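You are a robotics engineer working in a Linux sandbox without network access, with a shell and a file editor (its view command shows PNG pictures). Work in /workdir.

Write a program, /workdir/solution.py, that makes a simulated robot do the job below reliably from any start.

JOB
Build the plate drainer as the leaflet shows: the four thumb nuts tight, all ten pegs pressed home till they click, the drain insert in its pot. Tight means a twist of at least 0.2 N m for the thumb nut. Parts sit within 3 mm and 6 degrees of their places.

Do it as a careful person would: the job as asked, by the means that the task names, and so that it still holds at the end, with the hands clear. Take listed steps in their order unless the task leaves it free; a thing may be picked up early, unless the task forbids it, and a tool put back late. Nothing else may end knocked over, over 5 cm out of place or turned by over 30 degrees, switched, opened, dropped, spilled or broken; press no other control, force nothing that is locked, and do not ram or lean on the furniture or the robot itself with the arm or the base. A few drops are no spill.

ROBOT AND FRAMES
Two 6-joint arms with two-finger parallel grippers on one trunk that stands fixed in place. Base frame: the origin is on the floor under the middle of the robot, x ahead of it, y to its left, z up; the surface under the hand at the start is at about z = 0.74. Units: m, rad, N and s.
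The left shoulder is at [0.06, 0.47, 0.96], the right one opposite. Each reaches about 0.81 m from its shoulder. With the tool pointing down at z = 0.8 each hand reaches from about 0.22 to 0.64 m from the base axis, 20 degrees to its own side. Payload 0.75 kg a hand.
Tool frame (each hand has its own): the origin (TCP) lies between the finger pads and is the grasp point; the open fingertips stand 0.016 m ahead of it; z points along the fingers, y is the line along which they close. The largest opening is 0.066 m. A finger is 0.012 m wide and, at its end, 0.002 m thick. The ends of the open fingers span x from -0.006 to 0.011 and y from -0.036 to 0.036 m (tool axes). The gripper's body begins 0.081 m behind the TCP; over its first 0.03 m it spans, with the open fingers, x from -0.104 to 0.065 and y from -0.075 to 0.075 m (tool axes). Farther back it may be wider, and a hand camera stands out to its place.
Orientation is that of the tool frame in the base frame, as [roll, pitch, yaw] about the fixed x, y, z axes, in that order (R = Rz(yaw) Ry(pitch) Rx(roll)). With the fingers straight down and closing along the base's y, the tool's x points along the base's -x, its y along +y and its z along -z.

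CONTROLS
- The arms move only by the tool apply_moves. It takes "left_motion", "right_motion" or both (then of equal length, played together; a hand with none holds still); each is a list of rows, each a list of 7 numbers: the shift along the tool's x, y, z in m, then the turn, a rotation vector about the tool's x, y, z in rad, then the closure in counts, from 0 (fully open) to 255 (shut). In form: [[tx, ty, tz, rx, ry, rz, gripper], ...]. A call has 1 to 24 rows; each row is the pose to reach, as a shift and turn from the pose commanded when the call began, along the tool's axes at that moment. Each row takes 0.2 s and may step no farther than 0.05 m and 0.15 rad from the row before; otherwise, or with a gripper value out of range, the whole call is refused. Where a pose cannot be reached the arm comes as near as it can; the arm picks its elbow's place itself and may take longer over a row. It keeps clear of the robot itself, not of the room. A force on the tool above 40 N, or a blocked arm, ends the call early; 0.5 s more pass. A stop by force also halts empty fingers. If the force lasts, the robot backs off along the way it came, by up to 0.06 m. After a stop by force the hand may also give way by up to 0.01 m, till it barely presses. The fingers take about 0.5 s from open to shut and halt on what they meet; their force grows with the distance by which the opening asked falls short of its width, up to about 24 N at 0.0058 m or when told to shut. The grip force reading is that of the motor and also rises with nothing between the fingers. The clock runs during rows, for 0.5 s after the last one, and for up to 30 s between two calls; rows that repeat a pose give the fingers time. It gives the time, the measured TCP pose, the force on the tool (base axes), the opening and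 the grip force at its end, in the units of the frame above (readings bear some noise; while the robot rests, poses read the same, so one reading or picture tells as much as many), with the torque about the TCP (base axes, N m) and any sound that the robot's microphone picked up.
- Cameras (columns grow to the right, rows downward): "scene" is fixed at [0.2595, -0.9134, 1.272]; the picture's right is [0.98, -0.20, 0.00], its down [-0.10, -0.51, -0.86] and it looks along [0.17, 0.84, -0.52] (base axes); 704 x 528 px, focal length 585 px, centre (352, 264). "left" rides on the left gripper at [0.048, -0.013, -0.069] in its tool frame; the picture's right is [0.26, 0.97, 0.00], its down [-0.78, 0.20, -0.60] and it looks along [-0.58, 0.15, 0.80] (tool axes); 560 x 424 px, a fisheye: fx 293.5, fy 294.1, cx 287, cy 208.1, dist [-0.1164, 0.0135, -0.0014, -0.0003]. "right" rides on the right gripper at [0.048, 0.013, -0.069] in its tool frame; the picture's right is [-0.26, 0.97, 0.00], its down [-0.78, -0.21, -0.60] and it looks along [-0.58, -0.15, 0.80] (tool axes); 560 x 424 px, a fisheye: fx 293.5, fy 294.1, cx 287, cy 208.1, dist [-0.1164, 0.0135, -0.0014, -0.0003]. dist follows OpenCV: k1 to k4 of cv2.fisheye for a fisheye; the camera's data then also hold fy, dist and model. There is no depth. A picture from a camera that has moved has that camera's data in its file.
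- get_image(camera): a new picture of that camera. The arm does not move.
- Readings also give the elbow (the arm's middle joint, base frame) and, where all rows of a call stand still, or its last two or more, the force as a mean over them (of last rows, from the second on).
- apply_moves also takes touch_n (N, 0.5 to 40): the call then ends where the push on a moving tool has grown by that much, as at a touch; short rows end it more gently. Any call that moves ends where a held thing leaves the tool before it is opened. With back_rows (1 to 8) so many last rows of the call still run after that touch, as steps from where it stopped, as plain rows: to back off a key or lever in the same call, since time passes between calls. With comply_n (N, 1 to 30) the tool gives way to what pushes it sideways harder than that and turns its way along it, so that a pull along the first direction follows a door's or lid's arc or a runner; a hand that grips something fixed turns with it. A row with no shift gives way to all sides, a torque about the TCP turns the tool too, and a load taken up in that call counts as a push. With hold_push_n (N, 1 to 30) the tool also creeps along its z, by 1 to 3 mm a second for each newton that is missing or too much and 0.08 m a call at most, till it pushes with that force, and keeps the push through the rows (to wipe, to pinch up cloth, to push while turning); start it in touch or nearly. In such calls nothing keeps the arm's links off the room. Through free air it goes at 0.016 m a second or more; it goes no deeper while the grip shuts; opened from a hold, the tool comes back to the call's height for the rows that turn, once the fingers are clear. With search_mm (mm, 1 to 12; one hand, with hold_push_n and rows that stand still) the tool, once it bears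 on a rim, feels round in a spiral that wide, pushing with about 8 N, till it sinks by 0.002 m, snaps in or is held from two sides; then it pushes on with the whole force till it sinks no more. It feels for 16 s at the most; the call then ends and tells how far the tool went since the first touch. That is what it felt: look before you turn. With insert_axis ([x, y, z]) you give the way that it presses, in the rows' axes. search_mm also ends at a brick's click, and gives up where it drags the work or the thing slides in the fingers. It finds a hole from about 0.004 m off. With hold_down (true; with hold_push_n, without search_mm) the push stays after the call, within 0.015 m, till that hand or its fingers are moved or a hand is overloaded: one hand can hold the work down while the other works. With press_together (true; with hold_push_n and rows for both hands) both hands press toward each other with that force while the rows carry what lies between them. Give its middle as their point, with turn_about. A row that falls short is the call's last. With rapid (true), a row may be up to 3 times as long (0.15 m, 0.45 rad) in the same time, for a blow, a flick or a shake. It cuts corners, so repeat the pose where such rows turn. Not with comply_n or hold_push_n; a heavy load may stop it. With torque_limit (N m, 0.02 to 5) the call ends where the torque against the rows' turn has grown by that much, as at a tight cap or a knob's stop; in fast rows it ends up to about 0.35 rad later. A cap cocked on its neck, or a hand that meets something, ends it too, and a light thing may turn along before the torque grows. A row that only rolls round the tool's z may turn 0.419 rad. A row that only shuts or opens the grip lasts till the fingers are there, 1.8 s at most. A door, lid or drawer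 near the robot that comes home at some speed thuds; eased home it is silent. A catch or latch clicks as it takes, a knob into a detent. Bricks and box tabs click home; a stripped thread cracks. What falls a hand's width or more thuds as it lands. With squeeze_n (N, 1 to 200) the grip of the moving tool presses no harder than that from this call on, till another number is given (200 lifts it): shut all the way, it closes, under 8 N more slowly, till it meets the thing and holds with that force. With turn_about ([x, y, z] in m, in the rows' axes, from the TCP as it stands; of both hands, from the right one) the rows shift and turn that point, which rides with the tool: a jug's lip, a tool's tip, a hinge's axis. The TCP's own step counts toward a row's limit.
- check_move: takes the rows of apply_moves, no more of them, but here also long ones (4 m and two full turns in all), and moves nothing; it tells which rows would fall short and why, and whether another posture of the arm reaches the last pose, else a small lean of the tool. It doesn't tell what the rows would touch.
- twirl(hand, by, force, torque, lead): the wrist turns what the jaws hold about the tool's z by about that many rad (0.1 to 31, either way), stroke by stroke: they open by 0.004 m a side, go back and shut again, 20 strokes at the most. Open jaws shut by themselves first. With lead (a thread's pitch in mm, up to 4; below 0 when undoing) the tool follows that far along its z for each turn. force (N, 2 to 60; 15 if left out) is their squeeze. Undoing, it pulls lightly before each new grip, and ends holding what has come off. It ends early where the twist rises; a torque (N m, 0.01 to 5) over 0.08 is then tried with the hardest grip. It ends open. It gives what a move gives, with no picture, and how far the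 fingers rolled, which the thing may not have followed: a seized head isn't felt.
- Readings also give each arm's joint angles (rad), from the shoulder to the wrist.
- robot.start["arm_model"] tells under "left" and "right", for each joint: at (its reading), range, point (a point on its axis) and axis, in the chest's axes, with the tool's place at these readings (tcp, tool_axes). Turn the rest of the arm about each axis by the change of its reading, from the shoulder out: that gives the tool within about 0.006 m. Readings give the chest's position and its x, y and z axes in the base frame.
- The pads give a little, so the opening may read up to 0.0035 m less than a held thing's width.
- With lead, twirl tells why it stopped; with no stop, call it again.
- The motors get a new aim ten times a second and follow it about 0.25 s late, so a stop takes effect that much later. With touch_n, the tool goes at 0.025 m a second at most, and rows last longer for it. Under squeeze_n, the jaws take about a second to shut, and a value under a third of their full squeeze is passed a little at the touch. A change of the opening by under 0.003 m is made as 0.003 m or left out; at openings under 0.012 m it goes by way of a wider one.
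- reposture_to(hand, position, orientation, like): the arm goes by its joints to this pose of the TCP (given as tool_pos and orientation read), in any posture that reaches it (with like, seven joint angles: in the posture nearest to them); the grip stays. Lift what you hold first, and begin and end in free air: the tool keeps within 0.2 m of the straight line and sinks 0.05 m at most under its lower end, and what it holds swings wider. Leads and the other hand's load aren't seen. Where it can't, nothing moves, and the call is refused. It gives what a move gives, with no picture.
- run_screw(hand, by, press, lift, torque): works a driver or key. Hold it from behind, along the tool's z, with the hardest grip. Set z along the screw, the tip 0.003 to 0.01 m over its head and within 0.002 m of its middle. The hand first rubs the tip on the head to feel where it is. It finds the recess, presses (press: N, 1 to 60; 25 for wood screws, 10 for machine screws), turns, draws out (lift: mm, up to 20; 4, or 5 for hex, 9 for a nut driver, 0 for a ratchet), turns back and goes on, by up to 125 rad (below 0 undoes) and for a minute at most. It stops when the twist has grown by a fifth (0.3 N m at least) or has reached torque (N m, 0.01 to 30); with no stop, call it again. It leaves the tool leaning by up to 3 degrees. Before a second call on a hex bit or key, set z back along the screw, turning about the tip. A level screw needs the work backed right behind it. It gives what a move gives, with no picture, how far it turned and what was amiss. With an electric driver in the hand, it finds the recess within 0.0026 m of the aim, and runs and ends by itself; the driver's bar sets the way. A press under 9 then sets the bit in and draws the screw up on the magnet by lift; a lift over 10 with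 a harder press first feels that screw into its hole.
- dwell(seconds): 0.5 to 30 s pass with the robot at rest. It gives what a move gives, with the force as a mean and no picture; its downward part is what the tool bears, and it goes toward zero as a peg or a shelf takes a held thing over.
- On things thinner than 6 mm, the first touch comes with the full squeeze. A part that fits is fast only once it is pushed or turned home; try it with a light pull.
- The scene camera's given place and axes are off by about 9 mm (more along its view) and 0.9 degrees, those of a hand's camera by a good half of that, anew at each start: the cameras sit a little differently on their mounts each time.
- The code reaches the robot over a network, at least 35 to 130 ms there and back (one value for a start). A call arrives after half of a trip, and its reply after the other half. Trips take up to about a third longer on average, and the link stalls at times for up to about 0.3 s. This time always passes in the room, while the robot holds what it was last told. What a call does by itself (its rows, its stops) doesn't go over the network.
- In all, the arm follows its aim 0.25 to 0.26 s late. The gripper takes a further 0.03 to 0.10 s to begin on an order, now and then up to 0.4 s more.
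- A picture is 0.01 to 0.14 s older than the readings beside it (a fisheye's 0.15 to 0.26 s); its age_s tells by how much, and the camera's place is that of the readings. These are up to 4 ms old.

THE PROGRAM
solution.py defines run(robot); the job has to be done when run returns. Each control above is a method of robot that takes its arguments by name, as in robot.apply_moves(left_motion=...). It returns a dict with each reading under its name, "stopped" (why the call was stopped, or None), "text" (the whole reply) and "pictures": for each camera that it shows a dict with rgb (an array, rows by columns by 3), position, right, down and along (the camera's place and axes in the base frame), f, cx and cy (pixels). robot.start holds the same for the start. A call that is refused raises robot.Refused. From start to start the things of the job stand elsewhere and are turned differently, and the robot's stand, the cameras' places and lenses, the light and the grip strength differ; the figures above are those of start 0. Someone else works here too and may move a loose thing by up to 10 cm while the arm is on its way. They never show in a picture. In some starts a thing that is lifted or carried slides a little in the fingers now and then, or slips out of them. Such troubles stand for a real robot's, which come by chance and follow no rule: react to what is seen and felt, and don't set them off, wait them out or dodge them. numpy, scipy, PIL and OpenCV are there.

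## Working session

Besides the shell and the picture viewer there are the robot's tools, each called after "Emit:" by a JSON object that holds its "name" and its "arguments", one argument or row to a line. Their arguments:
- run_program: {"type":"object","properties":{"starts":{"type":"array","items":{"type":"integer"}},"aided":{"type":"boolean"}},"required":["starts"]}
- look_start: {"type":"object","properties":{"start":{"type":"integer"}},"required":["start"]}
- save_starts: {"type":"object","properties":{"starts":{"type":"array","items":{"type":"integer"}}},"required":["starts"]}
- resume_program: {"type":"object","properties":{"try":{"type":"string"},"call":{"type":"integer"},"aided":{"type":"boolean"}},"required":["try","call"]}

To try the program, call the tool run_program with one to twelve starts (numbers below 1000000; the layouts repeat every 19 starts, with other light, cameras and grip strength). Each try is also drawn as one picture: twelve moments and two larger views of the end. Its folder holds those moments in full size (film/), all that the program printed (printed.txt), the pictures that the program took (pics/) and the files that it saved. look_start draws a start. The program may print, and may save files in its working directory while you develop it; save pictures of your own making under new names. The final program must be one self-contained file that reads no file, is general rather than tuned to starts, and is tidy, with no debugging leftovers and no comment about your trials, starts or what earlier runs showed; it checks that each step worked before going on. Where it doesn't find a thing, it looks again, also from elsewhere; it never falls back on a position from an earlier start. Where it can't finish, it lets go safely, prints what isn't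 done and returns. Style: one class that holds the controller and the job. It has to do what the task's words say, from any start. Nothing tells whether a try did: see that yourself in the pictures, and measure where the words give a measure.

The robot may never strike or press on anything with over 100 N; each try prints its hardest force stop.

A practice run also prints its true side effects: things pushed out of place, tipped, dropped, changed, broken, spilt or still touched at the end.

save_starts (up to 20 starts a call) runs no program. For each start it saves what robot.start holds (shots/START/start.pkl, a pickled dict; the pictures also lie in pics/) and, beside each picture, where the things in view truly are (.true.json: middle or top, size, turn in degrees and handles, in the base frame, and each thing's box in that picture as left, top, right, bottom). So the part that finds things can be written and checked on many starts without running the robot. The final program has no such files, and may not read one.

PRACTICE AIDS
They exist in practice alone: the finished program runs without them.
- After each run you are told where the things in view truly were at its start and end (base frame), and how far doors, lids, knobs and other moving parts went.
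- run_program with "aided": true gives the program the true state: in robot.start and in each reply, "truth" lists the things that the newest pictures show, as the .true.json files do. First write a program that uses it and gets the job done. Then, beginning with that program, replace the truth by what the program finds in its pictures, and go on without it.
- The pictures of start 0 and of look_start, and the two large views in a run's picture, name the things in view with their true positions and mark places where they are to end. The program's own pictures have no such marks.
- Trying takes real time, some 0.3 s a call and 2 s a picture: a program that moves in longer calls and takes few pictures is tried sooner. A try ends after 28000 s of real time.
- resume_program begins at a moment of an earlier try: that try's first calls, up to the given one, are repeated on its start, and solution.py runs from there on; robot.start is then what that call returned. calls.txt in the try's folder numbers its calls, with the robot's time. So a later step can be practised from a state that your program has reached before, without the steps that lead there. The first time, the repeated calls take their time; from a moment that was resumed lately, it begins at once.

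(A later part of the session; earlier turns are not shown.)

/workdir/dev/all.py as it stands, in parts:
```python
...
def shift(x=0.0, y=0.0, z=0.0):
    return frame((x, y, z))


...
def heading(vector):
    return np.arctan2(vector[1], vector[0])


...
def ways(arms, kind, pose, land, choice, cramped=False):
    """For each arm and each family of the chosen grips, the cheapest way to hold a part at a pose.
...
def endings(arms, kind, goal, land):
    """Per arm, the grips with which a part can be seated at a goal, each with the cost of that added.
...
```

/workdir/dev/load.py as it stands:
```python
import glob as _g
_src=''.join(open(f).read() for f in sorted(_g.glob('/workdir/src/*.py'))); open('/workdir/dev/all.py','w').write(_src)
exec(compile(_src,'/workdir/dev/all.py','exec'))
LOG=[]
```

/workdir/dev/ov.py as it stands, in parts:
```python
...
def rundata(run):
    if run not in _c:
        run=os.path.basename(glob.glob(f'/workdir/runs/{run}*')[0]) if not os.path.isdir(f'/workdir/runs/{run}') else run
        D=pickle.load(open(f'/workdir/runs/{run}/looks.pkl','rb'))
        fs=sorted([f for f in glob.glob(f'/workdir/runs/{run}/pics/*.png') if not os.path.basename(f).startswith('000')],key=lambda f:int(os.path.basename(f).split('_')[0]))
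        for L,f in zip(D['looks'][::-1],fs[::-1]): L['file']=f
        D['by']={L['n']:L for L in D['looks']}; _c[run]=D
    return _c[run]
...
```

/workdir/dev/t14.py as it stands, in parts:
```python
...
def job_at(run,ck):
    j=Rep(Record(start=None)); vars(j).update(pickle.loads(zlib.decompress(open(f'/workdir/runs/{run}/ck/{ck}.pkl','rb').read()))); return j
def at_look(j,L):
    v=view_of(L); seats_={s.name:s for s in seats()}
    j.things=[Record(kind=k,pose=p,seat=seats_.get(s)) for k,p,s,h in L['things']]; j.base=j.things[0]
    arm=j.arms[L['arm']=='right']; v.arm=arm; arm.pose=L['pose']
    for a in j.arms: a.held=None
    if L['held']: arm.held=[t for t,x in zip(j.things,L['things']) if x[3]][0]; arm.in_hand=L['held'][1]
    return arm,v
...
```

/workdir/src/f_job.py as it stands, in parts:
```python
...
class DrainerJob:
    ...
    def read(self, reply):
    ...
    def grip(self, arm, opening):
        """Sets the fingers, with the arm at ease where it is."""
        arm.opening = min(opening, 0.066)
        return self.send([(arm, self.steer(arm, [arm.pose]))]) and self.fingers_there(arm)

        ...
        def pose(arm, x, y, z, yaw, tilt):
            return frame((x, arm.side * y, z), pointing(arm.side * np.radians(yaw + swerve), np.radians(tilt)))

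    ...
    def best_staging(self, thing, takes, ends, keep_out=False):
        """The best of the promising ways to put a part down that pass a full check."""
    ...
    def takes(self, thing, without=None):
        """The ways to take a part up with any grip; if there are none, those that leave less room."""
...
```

```bash
cd /workdir && cat src/c_vision.py src/d_find.py
```

```text
# ---------------------------------------------------------------- pictures

# Per look: the colour mix whose step locates an edge, and log-colour mixes
# in one of which the inside has to exceed the outside by about one.
LOOKS = {
    "grey": ((-1, 0, 1), [(-6.7, 0, 6.7)]),
    "green": ((-1, 1, 0), [(-8.3, 8.3, 0)]),
    "hole": ((-1, 0, 0), [(-5, 0, 0)]),
    "bright": ((0.3, 0.3, 0.4), [(0, 0, 5)]),
    "wood": (None, [(10, 0, -10), (2.5, 0, 0)]),
    "pale": (None, [(-5, 0, 10)]),
    "white": (None, [(-10, 0, 10), (0, 0, 3)]),
    "any": (None, []),
}


def pixels(lens, points):
    """Where points in a fisheye camera's frame fall in its picture."""
    off_axis = np.hypot(points[..., 0], points[..., 1]) + 1e-12
    angle = np.minimum(np.arctan2(off_axis, points[..., 2]), 1.5)
    square = angle * angle
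    k = lens["dist"]
    scale = angle * (1 + square * (k[0] + square * (k[1] + square * (k[2] + square * k[3]))))
    scale /= off_axis
    return np.stack([lens["cx"] + lens["f"] * scale * points[..., 0],
                     lens["cy"] + lens["fy"] * scale * points[..., 1]], -1)


def sample(image, places, border=0):
    return cv2.remap(image, places.astype(np.float32), None, cv2.INTER_LINEAR,
                     borderMode=cv2.BORDER_CONSTANT, borderValue=border)


def outline(part, seen_from, spacing):
    """Points along a piece's silhouette in the camera's frame, with outward normals."""
    corners = carry(seen_from, part.points)
    ranges = size(corners)
    sights = corners / ranges[:, None]
    middle = unit(sights.mean(0))
    across = unit(np.array([middle[2], 0, -middle[0]]))
    plane = sights @ np.c_[across, np.cross(middle, across)]
    plane /= np.maximum(sights @ middle, 0.05)[:, None]
    first = cv2.convexHull(plane.astype(np.float32), returnPoints=False)[:, 0]
    second = np.roll(first, -1)
    lengths = size(sights[second] - sights[first]) + 1e-9
    ends = np.cumsum(lengths)
    count = int(np.clip(ends[-1] / spacing, 12, 240))
    along = (np.arange(count) + 0.5) * ends[-1] / count
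    side = np.searchsorted(ends, along)
    rest = (ends[side] - along) / lengths[side]
    first, second = first[side], second[side]
    near, far = rest / ranges[first], (1 - rest) / ranges[second]
    points = (near[:, None] * corners[first] + far[:, None] * corners[second])
    normals = unit(np.cross(sights[first], sights[second]))
    return points / (near + far)[:, None], -normals * np.sign(normals @ middle)[:, None]


def paint(image, lens, seen_from, part, value, margin=2):
    """Fills a piece's silhouette."""
    if carry(seen_from, part.points)[:, 2].max() > 0:
        points, normals = outline(part, seen_from, 0.02)
        border = pixels(lens, unit(points) + normals * margin / lens["f"])
        cv2.fillPoly(image, [np.round(border).astype(np.int32)], float(value))


def cover_up(view, things, lift=0.0):
    """Marks where things lie in a view, each piece by the height of its top; round things so much higher."""
    view.cover = view.hand.copy()
    layers = [(carry(thing.pose, part.points)[:, 2].max() + lift * (thing.kind in ROUND),
               inverse(view.camera) @ thing.pose, part)
              for thing in things for part in SHAPES[thing.kind] if part.solid]
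    for top, seen_from, part in sorted(layers, key=lambda layer: layer[0]):
        paint(view.cover, view.lens, seen_from, part, top)
    np.maximum(view.cover, view.hand, out=view.cover)


def edge_profiles(view, parts, pose, reach):
    """How much like its edge the picture looks across each visible point of the outline."""
    seen_from = inverse(view.camera) @ pose
    focal = view.lens["f"]
    steps = np.arange(-reach - 3, reach + 4) / focal
    found = []
    for index, part in enumerate(parts):
        if not part.look:
            continue
        if part.facing:
            centre = carry(seen_from, part.points.mean(0))
            if -part.facing * unit(centre) @ seen_from[:3, 2] < 0.25:
                continue
        points, normals = outline(part, seen_from, 4 / focal)
        world = carry(view.camera, points)
        sights = unit(points)
        places = pixels(view.lens, sights[:, None] + steps[:, None] * normals[:, None])
        cover = sample(view.cover, places, 9.0)
        shown = cover[:, reach + 3] < world[:, 2] + 0.004
        if not shown.any():
            continue
        colour = sample(view.rgb, places[shown])
        sums = np.cumsum(np.pad(colour, ((0, 0), (1, 0), (0, 0))), 1)
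        inside, outside = (sums[:, 3:-4] - sums[:, :-7]) / 3, (sums[:, 7:] - sums[:, 4:-3]) / 3
        drop = colour[:, 2:-4] - colour[:, 4:-2]
        locate, tests = LOOKS[part.look]
        strength = size(drop) / 1.7 if locate is None else np.maximum(drop @ locate, 0)
        strength /= (inside + outside).mean(-1) / 2 + 15
        if tests:
            strength *= np.clip(np.inner(np.log((inside + 6) / (outside + 6)), tests).max(-1), 0, 1)
        strength *= cover[shown][:, 3:-3] < 5
        turned = normals[shown] @ view.camera[:3, :3].T * (focal / size(points[shown]))[:, None]
        slopes = np.c_[turned, np.cross(world[shown] - pose[:3, 3], turned)]
        found.append((strength, slopes, np.full(len(slopes), part.weight),
                      np.full(len(slopes), index), places[shown][:, 3:-3]))
    return found


def best_edges(strength, expected, spread):
    """Per profile, the strongest edge near the expected offset: its offset and its certainty."""
    reach = strength.shape[1] // 2
    offsets = np.arange(-reach + 1, reach)
    before, here, after = strength[:, :-2], strength[:, 1:-1], strength[:, 2:]
    peaks = here * ((here >= before) & (here > after))
    best = np.argmax(peaks * np.exp(-0.5 * ((offsets - expected[:, None]) / spread) ** 2), 1)
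    rows = np.arange(len(best))
    before, here, after = before[rows, best], here[rows, best], after[rows, best]
    fine = np.clip(0.5 * (after - before) / np.maximum(2 * here - before - after, 1e-6), -0.5, 0.5)
    peak = peaks[rows, best]
    return offsets[best] + fine, peak ** 2 / (peak ** 2 + 0.05 ** 2)


def lever(arm):
    """Restates a nudge about one point as a nudge about another that lies so far from it."""
    return np.block([[np.eye(3), np.cross(np.eye(3), arm).T], [np.zeros((3, 3)), np.eye(3)]])


def fit(parts, pose, views, doubt, reaches=(10, 6, 4), about=None):
    """Fits a shape's pose to the edges in some views, from a guess with the given doubt."""
    spread = lever(np.zeros(3) if about is None else about - pose[:3, 3]) / np.array(doubt)[:, None]
    guess, prior = pose, spread.T @ spread
    result = Record(pose=pose, score=0.0, count=0, info=prior, scores=np.zeros(len(parts)))
    for stage, reach in enumerate(reaches):
        found = [row for view in views for row in edge_profiles(view, parts, pose, reach)]
        if not found:
            return result
        strength, slopes, weight, index, places = (np.concatenate(column) for column in zip(*found))
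        step, earlier = np.zeros(6), gap(guess, pose)
        last = stage == len(reaches) - 1
        for spread in np.geomspace(reach * 0.7, 1.5 if last else reach * 0.3, 5):
            offset, certainty = best_edges(strength, slopes @ step, spread)
            for _ in range(2):
                miss = offset - slopes @ step
                trust = weight * certainty / (1 + (2 * miss / spread) ** 2) ** 2 / spread ** 2
                info = slopes.T * trust @ slopes
                step = np.linalg.solve(info + prior, slopes.T @ (trust * offset) - prior @ earlier)
        pose = nudged(pose, step)
    miss = offset - slopes @ step
    match = certainty * np.exp(-0.5 * (miss / 1.2) ** 2)
    counts = np.bincount(index, minlength=len(parts))
    return Record(pose=pose, score=match @ weight / weight.sum(), count=len(match), info=info + prior,
                  scores=np.bincount(index, match, len(parts)) / np.maximum(counts, 1))


def best_fit(parts, guesses, views, doubt, reaches=(10, 6, 4), about=None, enough=1.0):
    """The best of the fits from several guesses, or the first that is good enough."""
    best = Record(score=-1.0, count=0)
    for guess in guesses:
        best = max(best, fit(parts, guess, views, doubt, reaches, about), key=lambda result: result.score)
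        if best.score > enough:
            break
    return best


def flatten(view, image, height, xs, ys):
    """A picture as seen from straight above, on a level plane; rows run along x."""
    grid = np.stack(np.broadcast_arrays(xs[:, None], ys[None, :], height), -1)
    places = pixels(view.lens, carry(inverse(view.camera), grid))
    return sample(image, places), sample(view.cover, places, 9.0) < height


def tint(view, mix):
    return (np.log(view.rgb + 6) @ np.float32(mix)).astype(np.float32)


def box_kernel(length, width, yaw, cell, span):
    reach = np.arange(-span, span + 1) * cell
    along = reach[:, None] * np.cos(yaw) + reach * np.sin(yaw)
    across = reach * np.cos(yaw) - reach[:, None] * np.sin(yaw)
    kernel = (np.clip((length / 2 - np.abs(along)) / cell + 0.5, 0, 1)
              * np.clip((width / 2 - np.abs(across)) / cell + 0.5, 0, 1))
    return kernel.astype(np.float32)


def under(image, kernel):
    return cv2.filter2D(image.astype(np.float32), -1, kernel, borderType=cv2.BORDER_CONSTANT)


def spot_base(view, around, span, swing):
    """The likeliest level pose, if any, of the grey base on the wooden top near a guess."""
    cell = 0.004
    steps = np.arange(-0.2 - span, 0.2 + span, cell)
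    xs, ys = around[0, 3] + steps, around[1, 3] + steps
    warmth, shown = flatten(view, tint(view, (1, 0, -1)), TABLE + 0.008, xs, ys)
    if shown.sum() < 500:
        return []
    dazzled = flatten(view, view.rgb[..., 0], TABLE + 0.008, xs, ys)[0] > 240
    grey = np.clip(np.percentile(warmth[shown], 75) - warmth - 0.15, 0, 0.3) * (shown & ~dazzled)
    near = (np.abs(steps) < span)[:, None] & (np.abs(steps) < span)
    best, place = 0.08, []
    for yaw in heading(around[:, 0]) + np.arange(-swing, swing + 0.01, 0.04):
        inner, edge, outer = (box_kernel(0.335 + more, 0.170 + more, yaw, cell, 52)
                              for more in (-0.05, 0, 0.035))
        means = [under(grey, band) / (under(shown, band) + 0.15 * band.sum())
                 for band in (edge - 0.8 * inner, outer - edge)]
        score = (means[0] - means[1]) * near
        i, j = np.unravel_index(score.argmax(), score.shape)
        if score[i, j] > best:
            best, place = score[i, j], [frame((xs[i], ys[j], TABLE), rot(UP * yaw))]
    return place


def find_fingers(views, mount):
    """Where the open fingers are seen, against where the camera's given mount would put them."""
    stack = np.array([view.rgb for view in views])
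    warmth = np.square(np.maximum(stack[..., :1] - stack[..., 2:], 1))
    steady = [Record(lens=views[0].lens, rgb=(stack * warmth).sum(0) / warmth.sum(0), camera=mount,
                     cover=np.maximum(views[0].blank, -0.034))]
    guesses = [shift(*place) for place in product((-0.007, 0, 0.007), (-0.004, 0.004), (-0.007, 0, 0.007))]
    return best_fit(finger_shape(0.066), guesses, steady, [0.008] * 3 + [0.006] * 3, (16, 8, 4)).pose


# ---------------------------------------------------------------- finding things

CELL = 0.003
XS, YS = np.arange(0.15, 0.85, CELL), np.arange(-0.72, 0.72, CELL)
WARM, GREEN, COOL, PALE = (1, 0, -1), (-0.8, 1, -0.2), (-1, 0, 1), (-1, 1, 0)
DARK, BRIGHT = (-1, 0, 0), (0, 0.3, 0)

# How things stand out from above: tint, height, length, width, and the band round them.
# Under DARK, the length is that between the two stud holes.
SIGNS = {
    "pot": [(GREEN, 0.785, 0.075, 0.075, 0.030), (GREEN, 0.760, 0.060, 0.060, 0.030),
            (GREEN, 0.776, 0.065, 0.065, 0.030)],
    "peg": [(GREEN, 0.827, 0.009, 0.009, 0.008), (GREEN, 0.752, 0.011, 0.011, 0.008),
            (GREEN, 0.850, 0.009, 0.009, 0.008), (GREEN, 0.784, 0.011, 0.011, 0.008)],
    "nut": [(GREEN, 0.753, 0.018, 0.018, 0.012), (GREEN, 0.787, 0.018, 0.018, 0.012)],
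    "rail": [(DARK, 0.767, 0.208, 0.006, 0.006), (DARK, 0.758, 0.208, 0.006, 0.006),
             (WARM, 0.759, 0.240, 0.030, 0.010)],
    "bearer": [(DARK, 0.757, 0.090, 0.006, 0.006), (DARK, 0.766, 0.090, 0.006, 0.006),
               (WARM, 0.755, 0.128, 0.028, 0.010)],
    "insert": [(COOL, 0.750, 0.040, 0.040, 0.015), (COOL, 0.756, 0.100, 0.012, 0.015)],
    "board": [(BRIGHT, 0.750, 0.310, 0.200, 0.020), (PALE, 0.750, 0.310, 0.200, 0.020)],
}


def top_view(views, mix, height):
    """The tint of a level plane as all views together show it, and where it is shown."""
    total, weights = np.zeros((2, len(XS), len(YS)), np.float32)
    for view in views:
        x, y, z = view.camera[:3, 3]
        rows, columns = np.abs(XS - x) < 0.42, np.abs(YS - y) < 0.42
        image, shown = flatten(view, tint(view, mix), height, XS[rows], YS[columns])
        ranges = (XS[rows, None] - x) ** 2 + (YS[columns] - y) ** 2 + (z - height) ** 2
        weight = shown * (z - height) ** 2 / ranges ** 2 * (ranges < 0.25)
        total[np.ix_(rows, columns)] += weight * image
        weights[np.ix_(rows, columns)] += weight
    return total / (weights + 1e-3), weights > 0.5


def patches(image, shown, length, width, band, count):
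    """Places and headings of the plain oblongs that stand out most on all their sides."""
    best, headings = np.zeros((2,) + image.shape)
    span = int((np.hypot(length, width) / 2 + 2 * band) / CELL)
    steps = np.arange(-span, span + 1)
    layers = np.dstack([shown, image * shown, image ** 2 * shown])
    for yaw in np.arange(0, np.pi, 0.016 / length) if length > width else [0.0]:
        inner = box_kernel(length, width, yaw, CELL, span)
        area, inside, square = np.moveaxis(under(layers, inner / inner.sum()), -1, 0)
        inside, square = inside / (area + 1e-4), square / (area + 1e-4)
        drops = []
        for turn, sides in ((0, (length + 2 * band, width)), (np.pi / 2, (length, width + 2 * band))):
            flanks = box_kernel(*sides, yaw, CELL, span) - inner
            ahead = steps[:, None] * np.cos(yaw + turn) + steps * np.sin(yaw + turn) > 0
            for flank in (flanks * ahead, flanks * ~ahead):
                seen, total = np.moveaxis(under(layers[..., :2], flank / flank.sum()), -1, 0)
                drops.append((inside * seen - total) / (seen + 0.05))
        score = np.average(np.sort(drops, 0), 0, (3, 3, 1, 0)) * np.clip(2 * area - 0.4, 0, 1)
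        if length > width:
            score /= 1 + 8 * np.sqrt(np.abs(square - inside ** 2))
        headings[score > best] = yaw
        np.maximum(best, score, out=best)
    found = []
    while len(found) < count and best.max() > 0.01:
        i, j = np.unravel_index(best.argmax(), best.shape)
        yaw = headings[i, j]
        found.append((XS[i], YS[j], yaw))
        along = (XS[:, None] - XS[i]) * np.cos(yaw) + (YS - YS[j]) * np.sin(yaw)
        across = (YS - YS[j]) * np.cos(yaw) - (XS[:, None] - XS[i]) * np.sin(yaw)
        best[(np.abs(along) < 0.6 * length + 0.005) & (np.abs(across) < 0.6 * width + 0.005)] = 0
    return found


def likely_places(views, count, mix, height, length, width, band):
    image, shown = top_view(views, mix, height)
    if not shown.any():
        return []
    if mix is DARK:
        holes = np.array(patches(image, shown, width, width, band, 80)).reshape(-1, 3)
        return [(*(one + other)[:2] / 2, heading(one - other)) for index, one in enumerate(holes)
                for other in holes[:index] if abs(size(one - other) - length) < 0.0045][:count + 25]
    if mix not in (PALE, BRIGHT):
        image = np.maximum(image, np.median(image[shown]))
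    return patches(image, shown, length, width, band, count + 8)


def postures(kind, x, y, yaw, height):
    """The ways in which a part may lie at a place, the usual one first."""
    facing = rot(UP * yaw)
    if kind in ("bearer", "rail"):
        return [frame((x, y, height), facing @ rot((roll, pitch, 0))) @ shift(z=-0.008)
                for roll, pitch in [(0, 0), (0, 0.1), (0, -0.1), (0.4, 0), (-0.4, 0)]] + [
            frame((x, y, height), facing @ rot((side * np.pi / 2, 0, 0))) for side in (1, -1)]
    if kind == "board":
        return [frame((x, y, TABLE + 0.005), facing)]
    if kind == "insert" and height > 0.753:
        return [frame((x, y, 0.758), facing @ rot(UP * end) @ rot((0, 1.75, 0))) for end in (0, np.pi)]
    if kind == "pot" and 0.77 < height < 0.78:
        return [frame((x, y, height), rot(UP * a) @ rot((0, np.pi / 2, 0))) for a in np.arange(0, 6.2, np.pi / 8)]
    if kind == "peg" and height < 0.8:
        return [frame((x, y, height), rot(UP * a) @ rot((0, np.pi / 2 + slope, 0))) @ shift(z=-0.034)
                for slope in (0, -0.45 if height > 0.77 else 0.4) for a in np.arange(0, 6.2, np.pi / 12)]
    seen_at = {"insert": -0.048, "peg": 0.034, "nut": 0.002, "pot": height - 0.785}[kind]
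    tilts = {"nut": [(0.7, 8), (np.pi / 2, 16), (np.pi, 1)], "peg": []}.get(kind, [(0.25, 8)])
    return [frame((x, y, height + 0.004 * (tilt > 1)), rot(tilt * np.array([np.cos(a), np.sin(a), 0])))
            @ shift(z=-seen_at) for tilt, count in [(0, 1)] + tilts for a in np.arange(count) * 2 * np.pi / count]


def views_of(views, point, count):
    """The views that show a point from nearest."""
    shown = []
    for view in views:
        seen = carry(inverse(view.camera), point)
        cover = sample(view.cover, pixels(view.lens, seen)[None, None], 9.0)[0, 0]
        if seen[2] > 0 and cover < point[2] + 0.02:
            shown.append(view)
    return sorted(shown, key=lambda view: size(view.camera[:3, 3] - point))[:count]


def best_posture(kind, guesses, views):
    """The best fit from several guesses. Lying level is preferred where it fits about as well."""
    def attempt(guess, level, reaches):
        tilt = 0.002 if kind == "board" else 0.01 if level else 0.1 if kind in ("rail", "peg") else 0.2
        doubt = [0.008, 0.008, 0.0004 if kind == "board" else 0.005, tilt, tilt, 0.1 + tilt]
        result = fit(SHAPES[kind], guess, views, doubt, (24, 14, 8, 4) if kind == "pot" else reaches)
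        return result.score - 0.04 * (not level), level, result

    trials = [attempt(guesses[0], True, (9, 5, 4))] if lean(guesses[0]) < 0.01 else []
    for guess in guesses * (kind != "board"):
        merit = max((trial[0] for trial in trials), default=0)
        if merit > 0.76 or (len(trials) == 2 and merit < 0.12 and lean(guesses[0]) < 0.01):
            break
        trials.append(attempt(guess, False, (9, 5, 4)))
    for merit, level, result in sorted(trials, key=lambda trial: -trial[0])[:4]:
        if 0.2 < merit and max(trial[0] for trial in trials) < 0.7:
            trials.append(attempt(result.pose, level, (18, 10, 6, 4)))
    return max(trials, key=lambda trial: trial[0])[2]


def overlaps(thing, point):
    """Whether a point is too near to a thing to be the middle of another."""
    along = np.clip(carry(inverse(thing.pose), point)[0], *np.array([-1, 1]) * SKINS[thing.kind][:, 0].max())
    return size(point - carry(thing.pose, [along * (thing.kind not in ROUND), 0, 0])) < 0.013


def discover(kind, count, views, known, ground, enough):
    """Up to so many new things of a kind that fit well enough, given those that are known and the ground."""
    def open_ground(place):
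        return ground[cells(np.array(place))] < TABLE + 0.04

    def is_new(result):
        x, y, _ = place = result.pose[:3, 3]
        if kind == "board":
            return 0.3 < x < 0.68 and abs(y) > 0.15 and all(y * other.pose[1, 3] < 0 for other in found)
        return (result.count > 20 and underside(kind, result.pose) > TABLE - 0.006 and open_ground(place)
                and not any(overlaps(other, place) for other in known + found if other.kind in HOLDS))

    found, doubtful = [], []
    for sign in SIGNS[kind]:
        for view in views:
            cover_up(view, known + found, 0.1)
        for x, y, yaw in likely_places(views, count, *sign):
            if not open_ground((x, y)):
                continue
            near = views_of(views, np.array([x, y, sign[1]]), 5)
            result = best_posture(kind, postures(kind, x, y, yaw, sign[1]), near)
            if result.score > (0.45 if kind == "peg" else 0.56 if kind in ROUND else 0.66) and is_new(result):
                found.append(Record(kind=kind, pose=result.pose, seat=None))
                if len(found) == count:
                    return found
            else:
                doubtful.append(result)
    for result in sorted(doubtful, key=lambda result: -result.score):
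        if len(found) < count and result.score > enough and is_new(result):
            found.append(Record(kind=kind, pose=result.pose, seat=None))
    return found


def table_bounds(views, middle):
    """How far ahead the wooden top begins, and the line on which the leaflet stands at its back."""
    warmth = top_view(views, WARM, TABLE)[0]
    rises, xs = warmth[4:] - warmth[:-4], XS[2:-2]
    edge = xs[np.argmax(np.median(rises[:, np.abs(YS - middle) < 0.3], 1) * (xs < 0.42))]
    behind = np.abs(xs - edge - 0.4) < 0.05
    sides = middle + np.linspace(-0.15, 0.15, 6)
    feet = [xs[np.argmin(np.median(rises[:, np.abs(YS - y) < 0.03], 1) * behind)] for y in sides]
    slope, start = siegelslopes(feet, sides)
    return edge, slope, start
```

```bash
cd /workdir && cat > dev/t22.py <<'E'
exec(open('/workdir/dev/t14.py').read().split("if __name__")[0])
run='046_start54'
D=rundata(run); j=job_at(run,455)
for a in j.arms: a.setbacks=[]
L=D['by'][495+1]; arm,v=at_look(j,L)
print('base',j.base.pose[:3,3],np.degrees(heading(j.base.pose[:,0])))
L=D['by'][493]; arm,v=at_look(j,L)
for t in j.things: print(t.kind,t.pose[:3,3],t.seat and t.seat.name)
nut=Record(kind='nut',pose=shift(.3292,.0052,.7871),seat=None); j.things.append(nut)
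land=j.land()
seat=j.open_seats[0]; print(seat.name, (j.base.pose@seat.pose)[:3,3])
ends=endings(j.arms,'nut',j.base.pose@seat.pose,land); print({k:len(v) for k,v in ends.items()})
print('ways',[(w.arm.name,w.cost) for w in ways(j.arms,'nut',nut.pose,land,lambda a:ends[a.name])])
tk=j.takes(nut); print('takes',[(w.arm.name,w.grip.tilt,round(w.cost,1)) for w in tk])
t0=time.time(); p=j.best_staging(nut,tk,ends); print(p, time.time()-t0)
E
./py dev/t22.py; ./py dev/ov.py 046_start54 470 482 493 496
```

```text
base [ 0.3717 -0.0048  0.74  ] -94.607979345488
base [ 0.3717 -0.0048  0.74  ] None
pot [ 0.5884 -0.3979  0.7904] None
peg [ 0.428  -0.2832  0.7923] None
peg [ 0.4272 -0.3211  0.7927] None
peg [ 0.4778 -0.2846  0.7923] None
peg [ 0.4262 -0.3588  0.7926] None
peg [ 0.4234 -0.4349  0.793 ] None
peg [ 0.4249 -0.3964  0.7931] None
peg [ 0.4765 -0.3221  0.7925] None
peg [ 0.4737 -0.4361  0.7931] None
peg [ 0.4077 -0.2529  0.7522] None
peg [0.7042 0.0585 0.7779] None
nut [ 0.4113 -0.0742  0.787 ] far right nut
nut [0.428  0.1332 0.787 ] far left nut
nut [ 0.3216 -0.0669  0.787 ] near right nut
rail [0.4197 0.0295 0.771 ] far rail
rail [0.3299 0.0367 0.771 ] near rail
bearer [0.3832 0.1368 0.754 ] left bearer
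bearer [ 0.3664 -0.0706  0.754 ] right bearer
board [0.4799 0.2696 0.7444] None
board [ 0.4858 -0.3608  0.7451] None
near left nut [0.3383 0.1404 0.787 ]
{'left': 4, 'right': 0}
ways [('left', np.float64(0.06327103881543335))]
takes [('left', 0, np.float64(0.1)), ('right', -0.26, np.float64(0.1)), ('left', -0.26, np.float64(0.1)), ('right', 0, np.float64(0.2)), ('left', 0.26, np.float64(0.5)), ('right', 0.26, np.float64(0.5)), ('left', -0.52, np.float64(0.6)), ('right', -0.52, np.float64(0.6)), ('right', 0.52, np.float64(0.9)), ('left', -0.66, np.float64(0.9)), ('right', -0.66, np.float64(1.0)), ('left', 0.52, np.float64(1.0)), ('right', 0.66, np.float64(1.2)), ('left', 0.66, np.float64(1.6)), ('left', -0.85, np.float64(1.6)), ('right', -0.85, np.float64(1.8)), ('right', 0.85, np.float64(2.2)), ('left', 0.85, np.float64(5.2))]
namespace(rank=np.float64(0.801069059956724), take=namespace(arm=namespace(name='left', side=1, shoulder=array([[1.  , 0.  , 0.  , 0.06],
       [0.  , 1.  , 0.  , 0.47],
       [0.  , 0.  , 1.  , 0.96],
       [0.  , 0.  , 0.  , 1.  ]]), root=array([[ 1.    ,  0.0003, -0.0015,  0.0593],
       [-0.0003,  1.    , -0.0036,  0.4687],
       [ 0.0015,  0.0036,  1.    ,  0.9605],
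       [ 0.    ,  0.    ,  0.    ,  1.    ]]), offsets=array([-0.0425,  0.0094, -0.0108,  0.0995, -0.0309,  0.0036]), mount=array([[ 0.2597, -0.7707, -0.5819,  0.0481],
       [ 0.9657,  0.2038,  0.161 , -0.0083],
       [-0.0055, -0.6037,  0.7972, -0.0735],
       [ 0.    ,  0.    ,  0.    ,  1.    ]]), learned=array([[ 0.0008,  0.0045, -0.0005,  0.0008,  0.0005, -0.0001],
       [ 0.    ,  0.003 , -0.0012,  0.0002,  0.0004,  0.0011],
       [-0.0007,  0.0016, -0.0019, -0.0003,  0.0003,  0.0022]]), opening=0.04, held=None, in_step=True, setbacks=[], reading=array([[-0.9301, -0.3571, -0.086 ,  0.422 ],
       [-0.3518,  0.9333, -0.0716,  0.1403],
       [ 0.1058, -0.0364, -0.9937,  0.8494],
       [ 0.    ,  0.    ,  0.    ,  1.    ]]), joints=array([-0.6938,  0.6075,  1.3903, -0.1199,  1.1668, -1.0088]), pose=array([[-0.7529, -0.6428,  0.1413,  0.3817],
       [-0.658 ,  0.7402, -0.1387,  0.15  ],
       [-0.0154, -0.1974, -0.9802,  0.8993],
       [ 0.    ,  0.    ,  0.    ,  1.    ]]), width=0.0399, twist=np.float64(0.017182963969856604), command=array([[-0.9352, -0.3512, -0.0463,  0.4293],
       [-0.3447,  0.9323, -0.11  ,  0.1345],
       [ 0.0817, -0.0869, -0.9929,  0.8779],
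       [ 0.    ,  0.    ,  0.    ,  1.    ]]), way=array([1, 0, 0, 1, 2, 1]), given_mount=array([[ 0.2561, -0.7759, -0.5766,  0.0478],
       [ 0.9667,  0.2054,  0.1529, -0.0123],
       [-0.0002, -0.5965,  0.8026, -0.0701],
       [ 0.    ,  0.    ,  0.    ,  1.    ]]), fingers=array([[ 1.    , -0.0042,  0.0023, -0.0002],
       [ 0.0042,  1.    , -0.0021, -0.0043],
       [-0.0023,  0.0021,  1.    ,  0.004 ],
       [ 0.    ,  0.    ,  0.    ,  1.    ]]), hold=namespace(tool=array([[-1.    ,  0.    ,  0.    ,  0.    ],
       [ 0.    ,  1.    ,  0.    ,  0.    ],
       [ 0.    ,  0.    , -1.    ,  0.0125],
       [ 0.    ,  0.    ,  0.    ,  1.    ]]), width=0.0256, opening=0.0436, seats=True, tilt=0, family=(0, 0, 0.002), cost=np.float64(0.008548342069367325)), in_hand=array([[-0.5001,  0.866 ,  0.0057,  0.0004],
       [ 0.866 ,  0.5001, -0.0011,  0.0003],
       [-0.0038,  0.0043, -1.    ,  0.0124],
       [ 0.    ,  0.    ,  0.    ,  1.    ]]), source=array([[ 1.    , -0.0041, -0.0021,  0.3229],
       [ 0.0041,  1.    , -0.0005,  0.0135],
       [ 0.0021,  0.0004,  1.    ,  0.7882],
       [ 0.    ,  0.    ,  0.    ,  1.    ]])), grip=namespace(tool=array([[-1.    ,  0.    ,  0.    ,  0.    ],
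       [ 0.    ,  1.    ,  0.    ,  0.    ],
       [ 0.    ,  0.    , -1.    ,  0.0125],
       [ 0.    ,  0.    ,  0.    ,  1.    ]]), width=0.0256, opening=0.0436, seats=True, tilt=0, family=(0, 0, 0.002), cost=0.0), tool=array([[-0.5   ,  0.866 ,  0.    ,  0.    ],
       [ 0.866 ,  0.5   ,  0.    ,  0.    ],
       [ 0.    ,  0.    , -1.    ,  0.0125],
       [ 0.    ,  0.    ,  0.    ,  1.    ]]), cost=np.float64(0.05515111915837069), strain=np.float64(0.05515111915837069), held=array([[-0.5   ,  0.866 ,  0.    ,  0.    ],
       [ 0.866 ,  0.5   ,  0.    ,  0.    ],
       [ 0.    ,  0.    , -1.    ,  0.0125],
       [ 0.    ,  0.    ,  0.    ,  1.    ]])), released=array([[1.    , 0.    , 0.    , 0.388 ],
       [0.    , 1.    , 0.    , 0.244 ],
       [0.    , 0.    , 1.    , 0.7565],
       [0.    , 0.    , 0.    , 1.    ]]), rested=array([[1.    , 0.    , 0.    , 0.388 ],
       [0.    , 1.    , 0.    , 0.244 ],
       [0.    , 0.    , 1.    , 0.7565],
       [0.    , 0.    , 0.    , 1.    ]]), direct=True, cost=np.float64(0.792949140299661), total=np.float64(0.8183543514376522)) 0.06794357299804688
```

View /workdir/v/s.png

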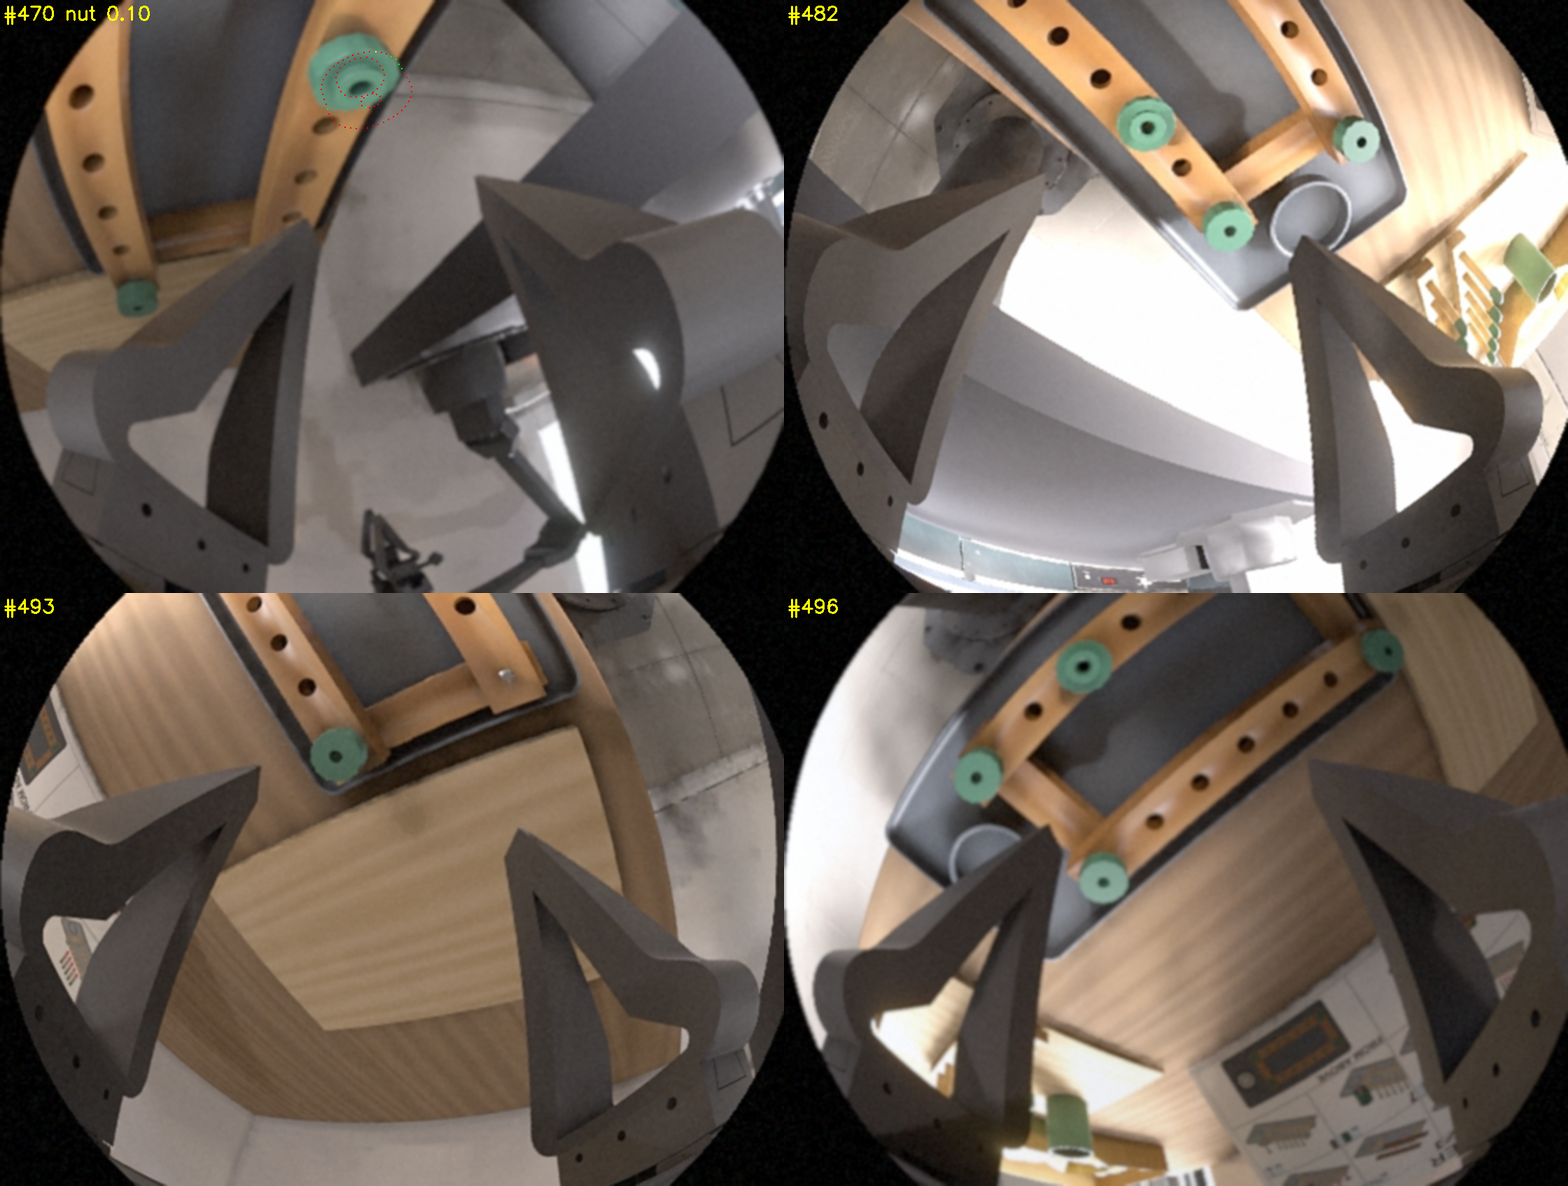

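```bash
cd /workdir && grep -n -A4 "^def lean" src/a_geo.py; ./py dev/ov.py 046_start54 459 466 -z 4 --crop 150,20,450,260 -s 0.6; grep -n "install near left nut" -A40 runs/044_start49/log.txt | grep -e look -e sight -e "> pick" -e put_down -e restage | head -30
```

```text
89:def lean(pose):
90-    """The angle between a pose's z axis and the vertical, whichever way up."""
91-    return np.arccos(min(1.0, abs(pose[2, 2])))
92-
93-
1027-  > restage nut@(703.0,-328.9,753.4) l81
1028-    > pick nut@(703.0,-328.9,753.4) l81 right a-1.90 r0.0 o44 c1.5
1036-      look #459
1037-      - sight_loose nut@(703.0,-328.9,753.4) l81 = None [1 fits s0.50 n81 d(-1.4,1.4,-0.4) r(0.1,19.3,8.0)]
1046-    > put_down right (360.0,44.0,792.1)l51 (360.0,44.0,787.0)l0
1052-      look #466
1053-      - sight_held right = True [9 fits s0.59 n95 d(-0.8,0.5,0.6) r(-1.8,126.1,-4.3)]
1061-      look #470
1062-      - sight_loose nut@(358.7,44.7,787.0) l0 = ASTRAY [1 fits s0.16 n96 d(-1.1,-0.2,-0.5) r(0.0,0.5,-0.5)]
1063-    < put_down ASTRAY
1064-  < restage ASTRAY
```

View /workdir/v/s.png

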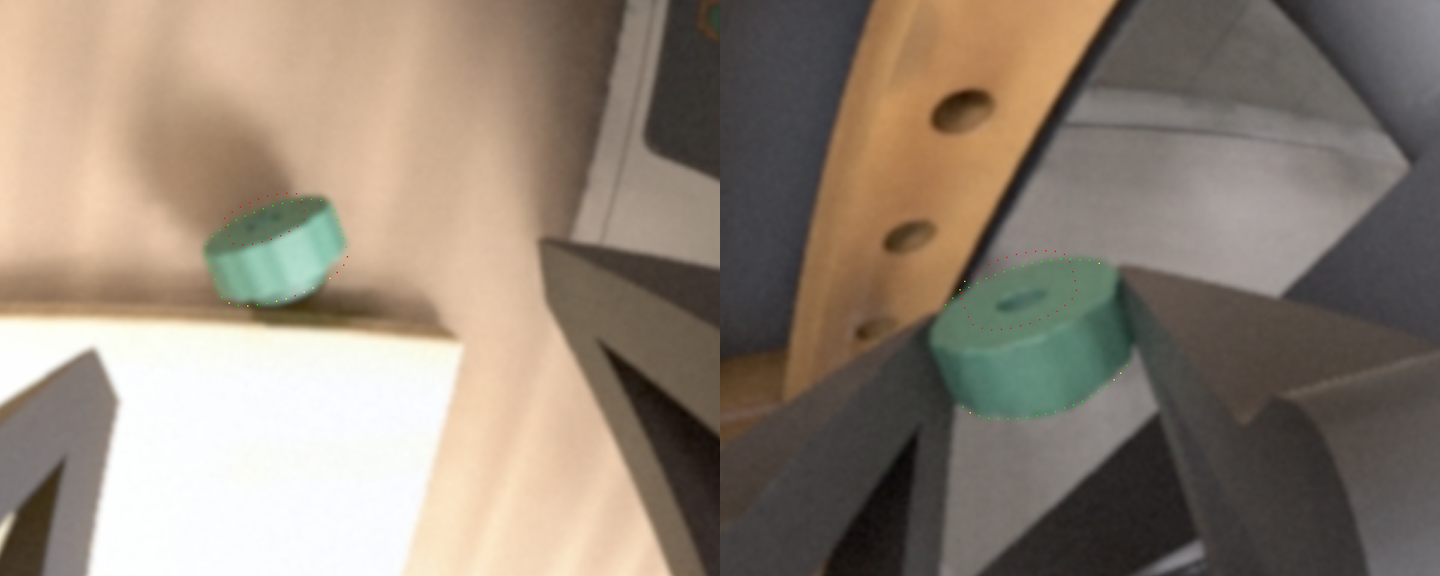

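```bash
cd /workdir && cat dev/t1.py | head -60; cat dev/rp.py; ls dev/cache; grep -l "nut@.* l[5-9][0-9]" runs/0[34]*/log.txt
```

```text
exec(open('/workdir/dev/rp.py').read())
def one(run):
    cv2.setNumThreads(1); t0=time.time(); j,V=surveyed(run); n=[]
    adj=j.adjust
    def adjust(s): n.append('%d+%d'%tuple(sum(v.arm is a for v,_ in s) for a in j.arms)); return adj(s)
    j.adjust=adjust; j.calibrate(V); t1=time.time()
    if not j.base: return run+' NO BASE '+str(n)
    j.take_stock(V); o='%s(%d) %s base %s cal %ds stock %ds '%(run,int(run[9:])%19,' '.join(n),np.round(j.base.pose[:2,3]*1000),t1-t0,time.time()-t1)
    o+=' '.join('%s!!%d'%(k,len(j.of_kind(k))) for k,c in COUNTS.items() if len(j.of_kind(k))!=c)
    pickle.dump({k:v for k,v in vars(j).items() if k not in('robot','adjust')},open('dev/cache/J%s.pkl'%run[9:],'wb')); return o
R=[r for r in allruns() if len(sys.argv)<2 or r[9:] in sys.argv[1:]]
with mp.Pool(2) as p:
    for o in p.imap(one,R): print(o,flush=True)
"""offline replay of the survey: calibrate + take_stock"""
import sys,glob,os,pickle,json,time
sys.path.insert(0,'/workdir/dev')
_argv=sys.argv; sys.argv=sys.argv[:1]
exec(open('/workdir/dev/ov.py').read().split("if __name__")[0]); sys.argv=_argv
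import multiprocessing as mp
class Rep(DrainerJob):
    def read(s,r):
        for a in s.arms: a.reading=np.eye(4)
def surveyed(run):
    j=Rep(Record(start=None)); V=[]
    if os.path.exists(f'/workdir/runs/{run}/looks.pkl'): Ls=rundata(run)['looks'][:26]
    else:
        import data; Ls=[]
        for h in ('left','right'):
            for d in [d for d in data.load(run)[1] if d['h']==h][:13]:
                Ls.append(dict(file=d['f'],lens={k:d['c'][k] for k in ('f','fy','cx','cy','dist')},width=d['w'],given=d['C'],reading=d['tool'],arm=h))
    for L in Ls:
        v=view_of({k:x for k,x in L.items() if k!='camera'}); v.arm=j.arms[L['arm']=='right']; V.append(v)
    return j,V
def allruns():
    R={}
    for d in sorted(glob.glob('/workdir/runs/0*')):
        r=os.path.basename(d); n=int(r[:3])
        if n in (18,19) or (n>=39 and 'resume' not in open(d+'/solution.py').read().split('CFG = ')[-1].split('\n')[0] and os.path.exists(d+'/looks.pkl')): R[int(r[9:])]=r
    return list(R.values())
018_start19.pkl
018_start20.pkl
018_start21.pkl
018_start22.pkl
018_start23.pkl
018_start24.pkl
018_start25.pkl
018_start26.pkl
018_start27.pkl
018_start28.pkl
019_start29.pkl
019_start30.pkl
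019_start31.pkl
019_start33.pkl
019_start34.pkl
019_start35.pkl
019_start36.pkl
019_start37.pkl
J19.pkl
J20.pkl
J21.pkl
J22.pkl
J23.pkl
J24.pkl
J25.pkl
J26.pkl
J27.pkl
J28.pkl
J29.pkl
J30.pkl
J31.pkl
J33.pkl
J34.pkl
J35.pkl
J36.pkl
J37.pkl
J38.pkl
J39.pkl
J40.pkl
J41.pkl
J42.pkl
J43.pkl
J46.pkl
J49.pkl
K018_start19.pkl
K018_start20.pkl
K018_start21.pkl
K018_start22.pkl
K018_start23.pkl
K018_start24.pkl
K018_start25.pkl
K018_start26.pkl
K018_start27.pkl
K018_start28.pkl
K019_start29.pkl
K019_start30.pkl
K019_start31.pkl
K019_start33.pkl
K019_start34.pkl
K019_start35.pkl
K019_start36.pkl
K019_start37.pkl
T018_start19.pkl
T018_start20.pkl
T018_start21.pkl
T018_start22.pkl
T018_start23.pkl
T018_start24.pkl
T018_start25.pkl
T018_start26.pkl
T018_start27.pkl
T018_start28.pkl
T019_start29.pkl
T019_start30.pkl
T019_start31.pkl
T019_start33.pkl
T019_start34.pkl
T019_start35.pkl
T019_start36.pkl
T019_start37.pkl
lag.pkl
runs/044_start49/log.txt
runs/046_start54/log.txt
```

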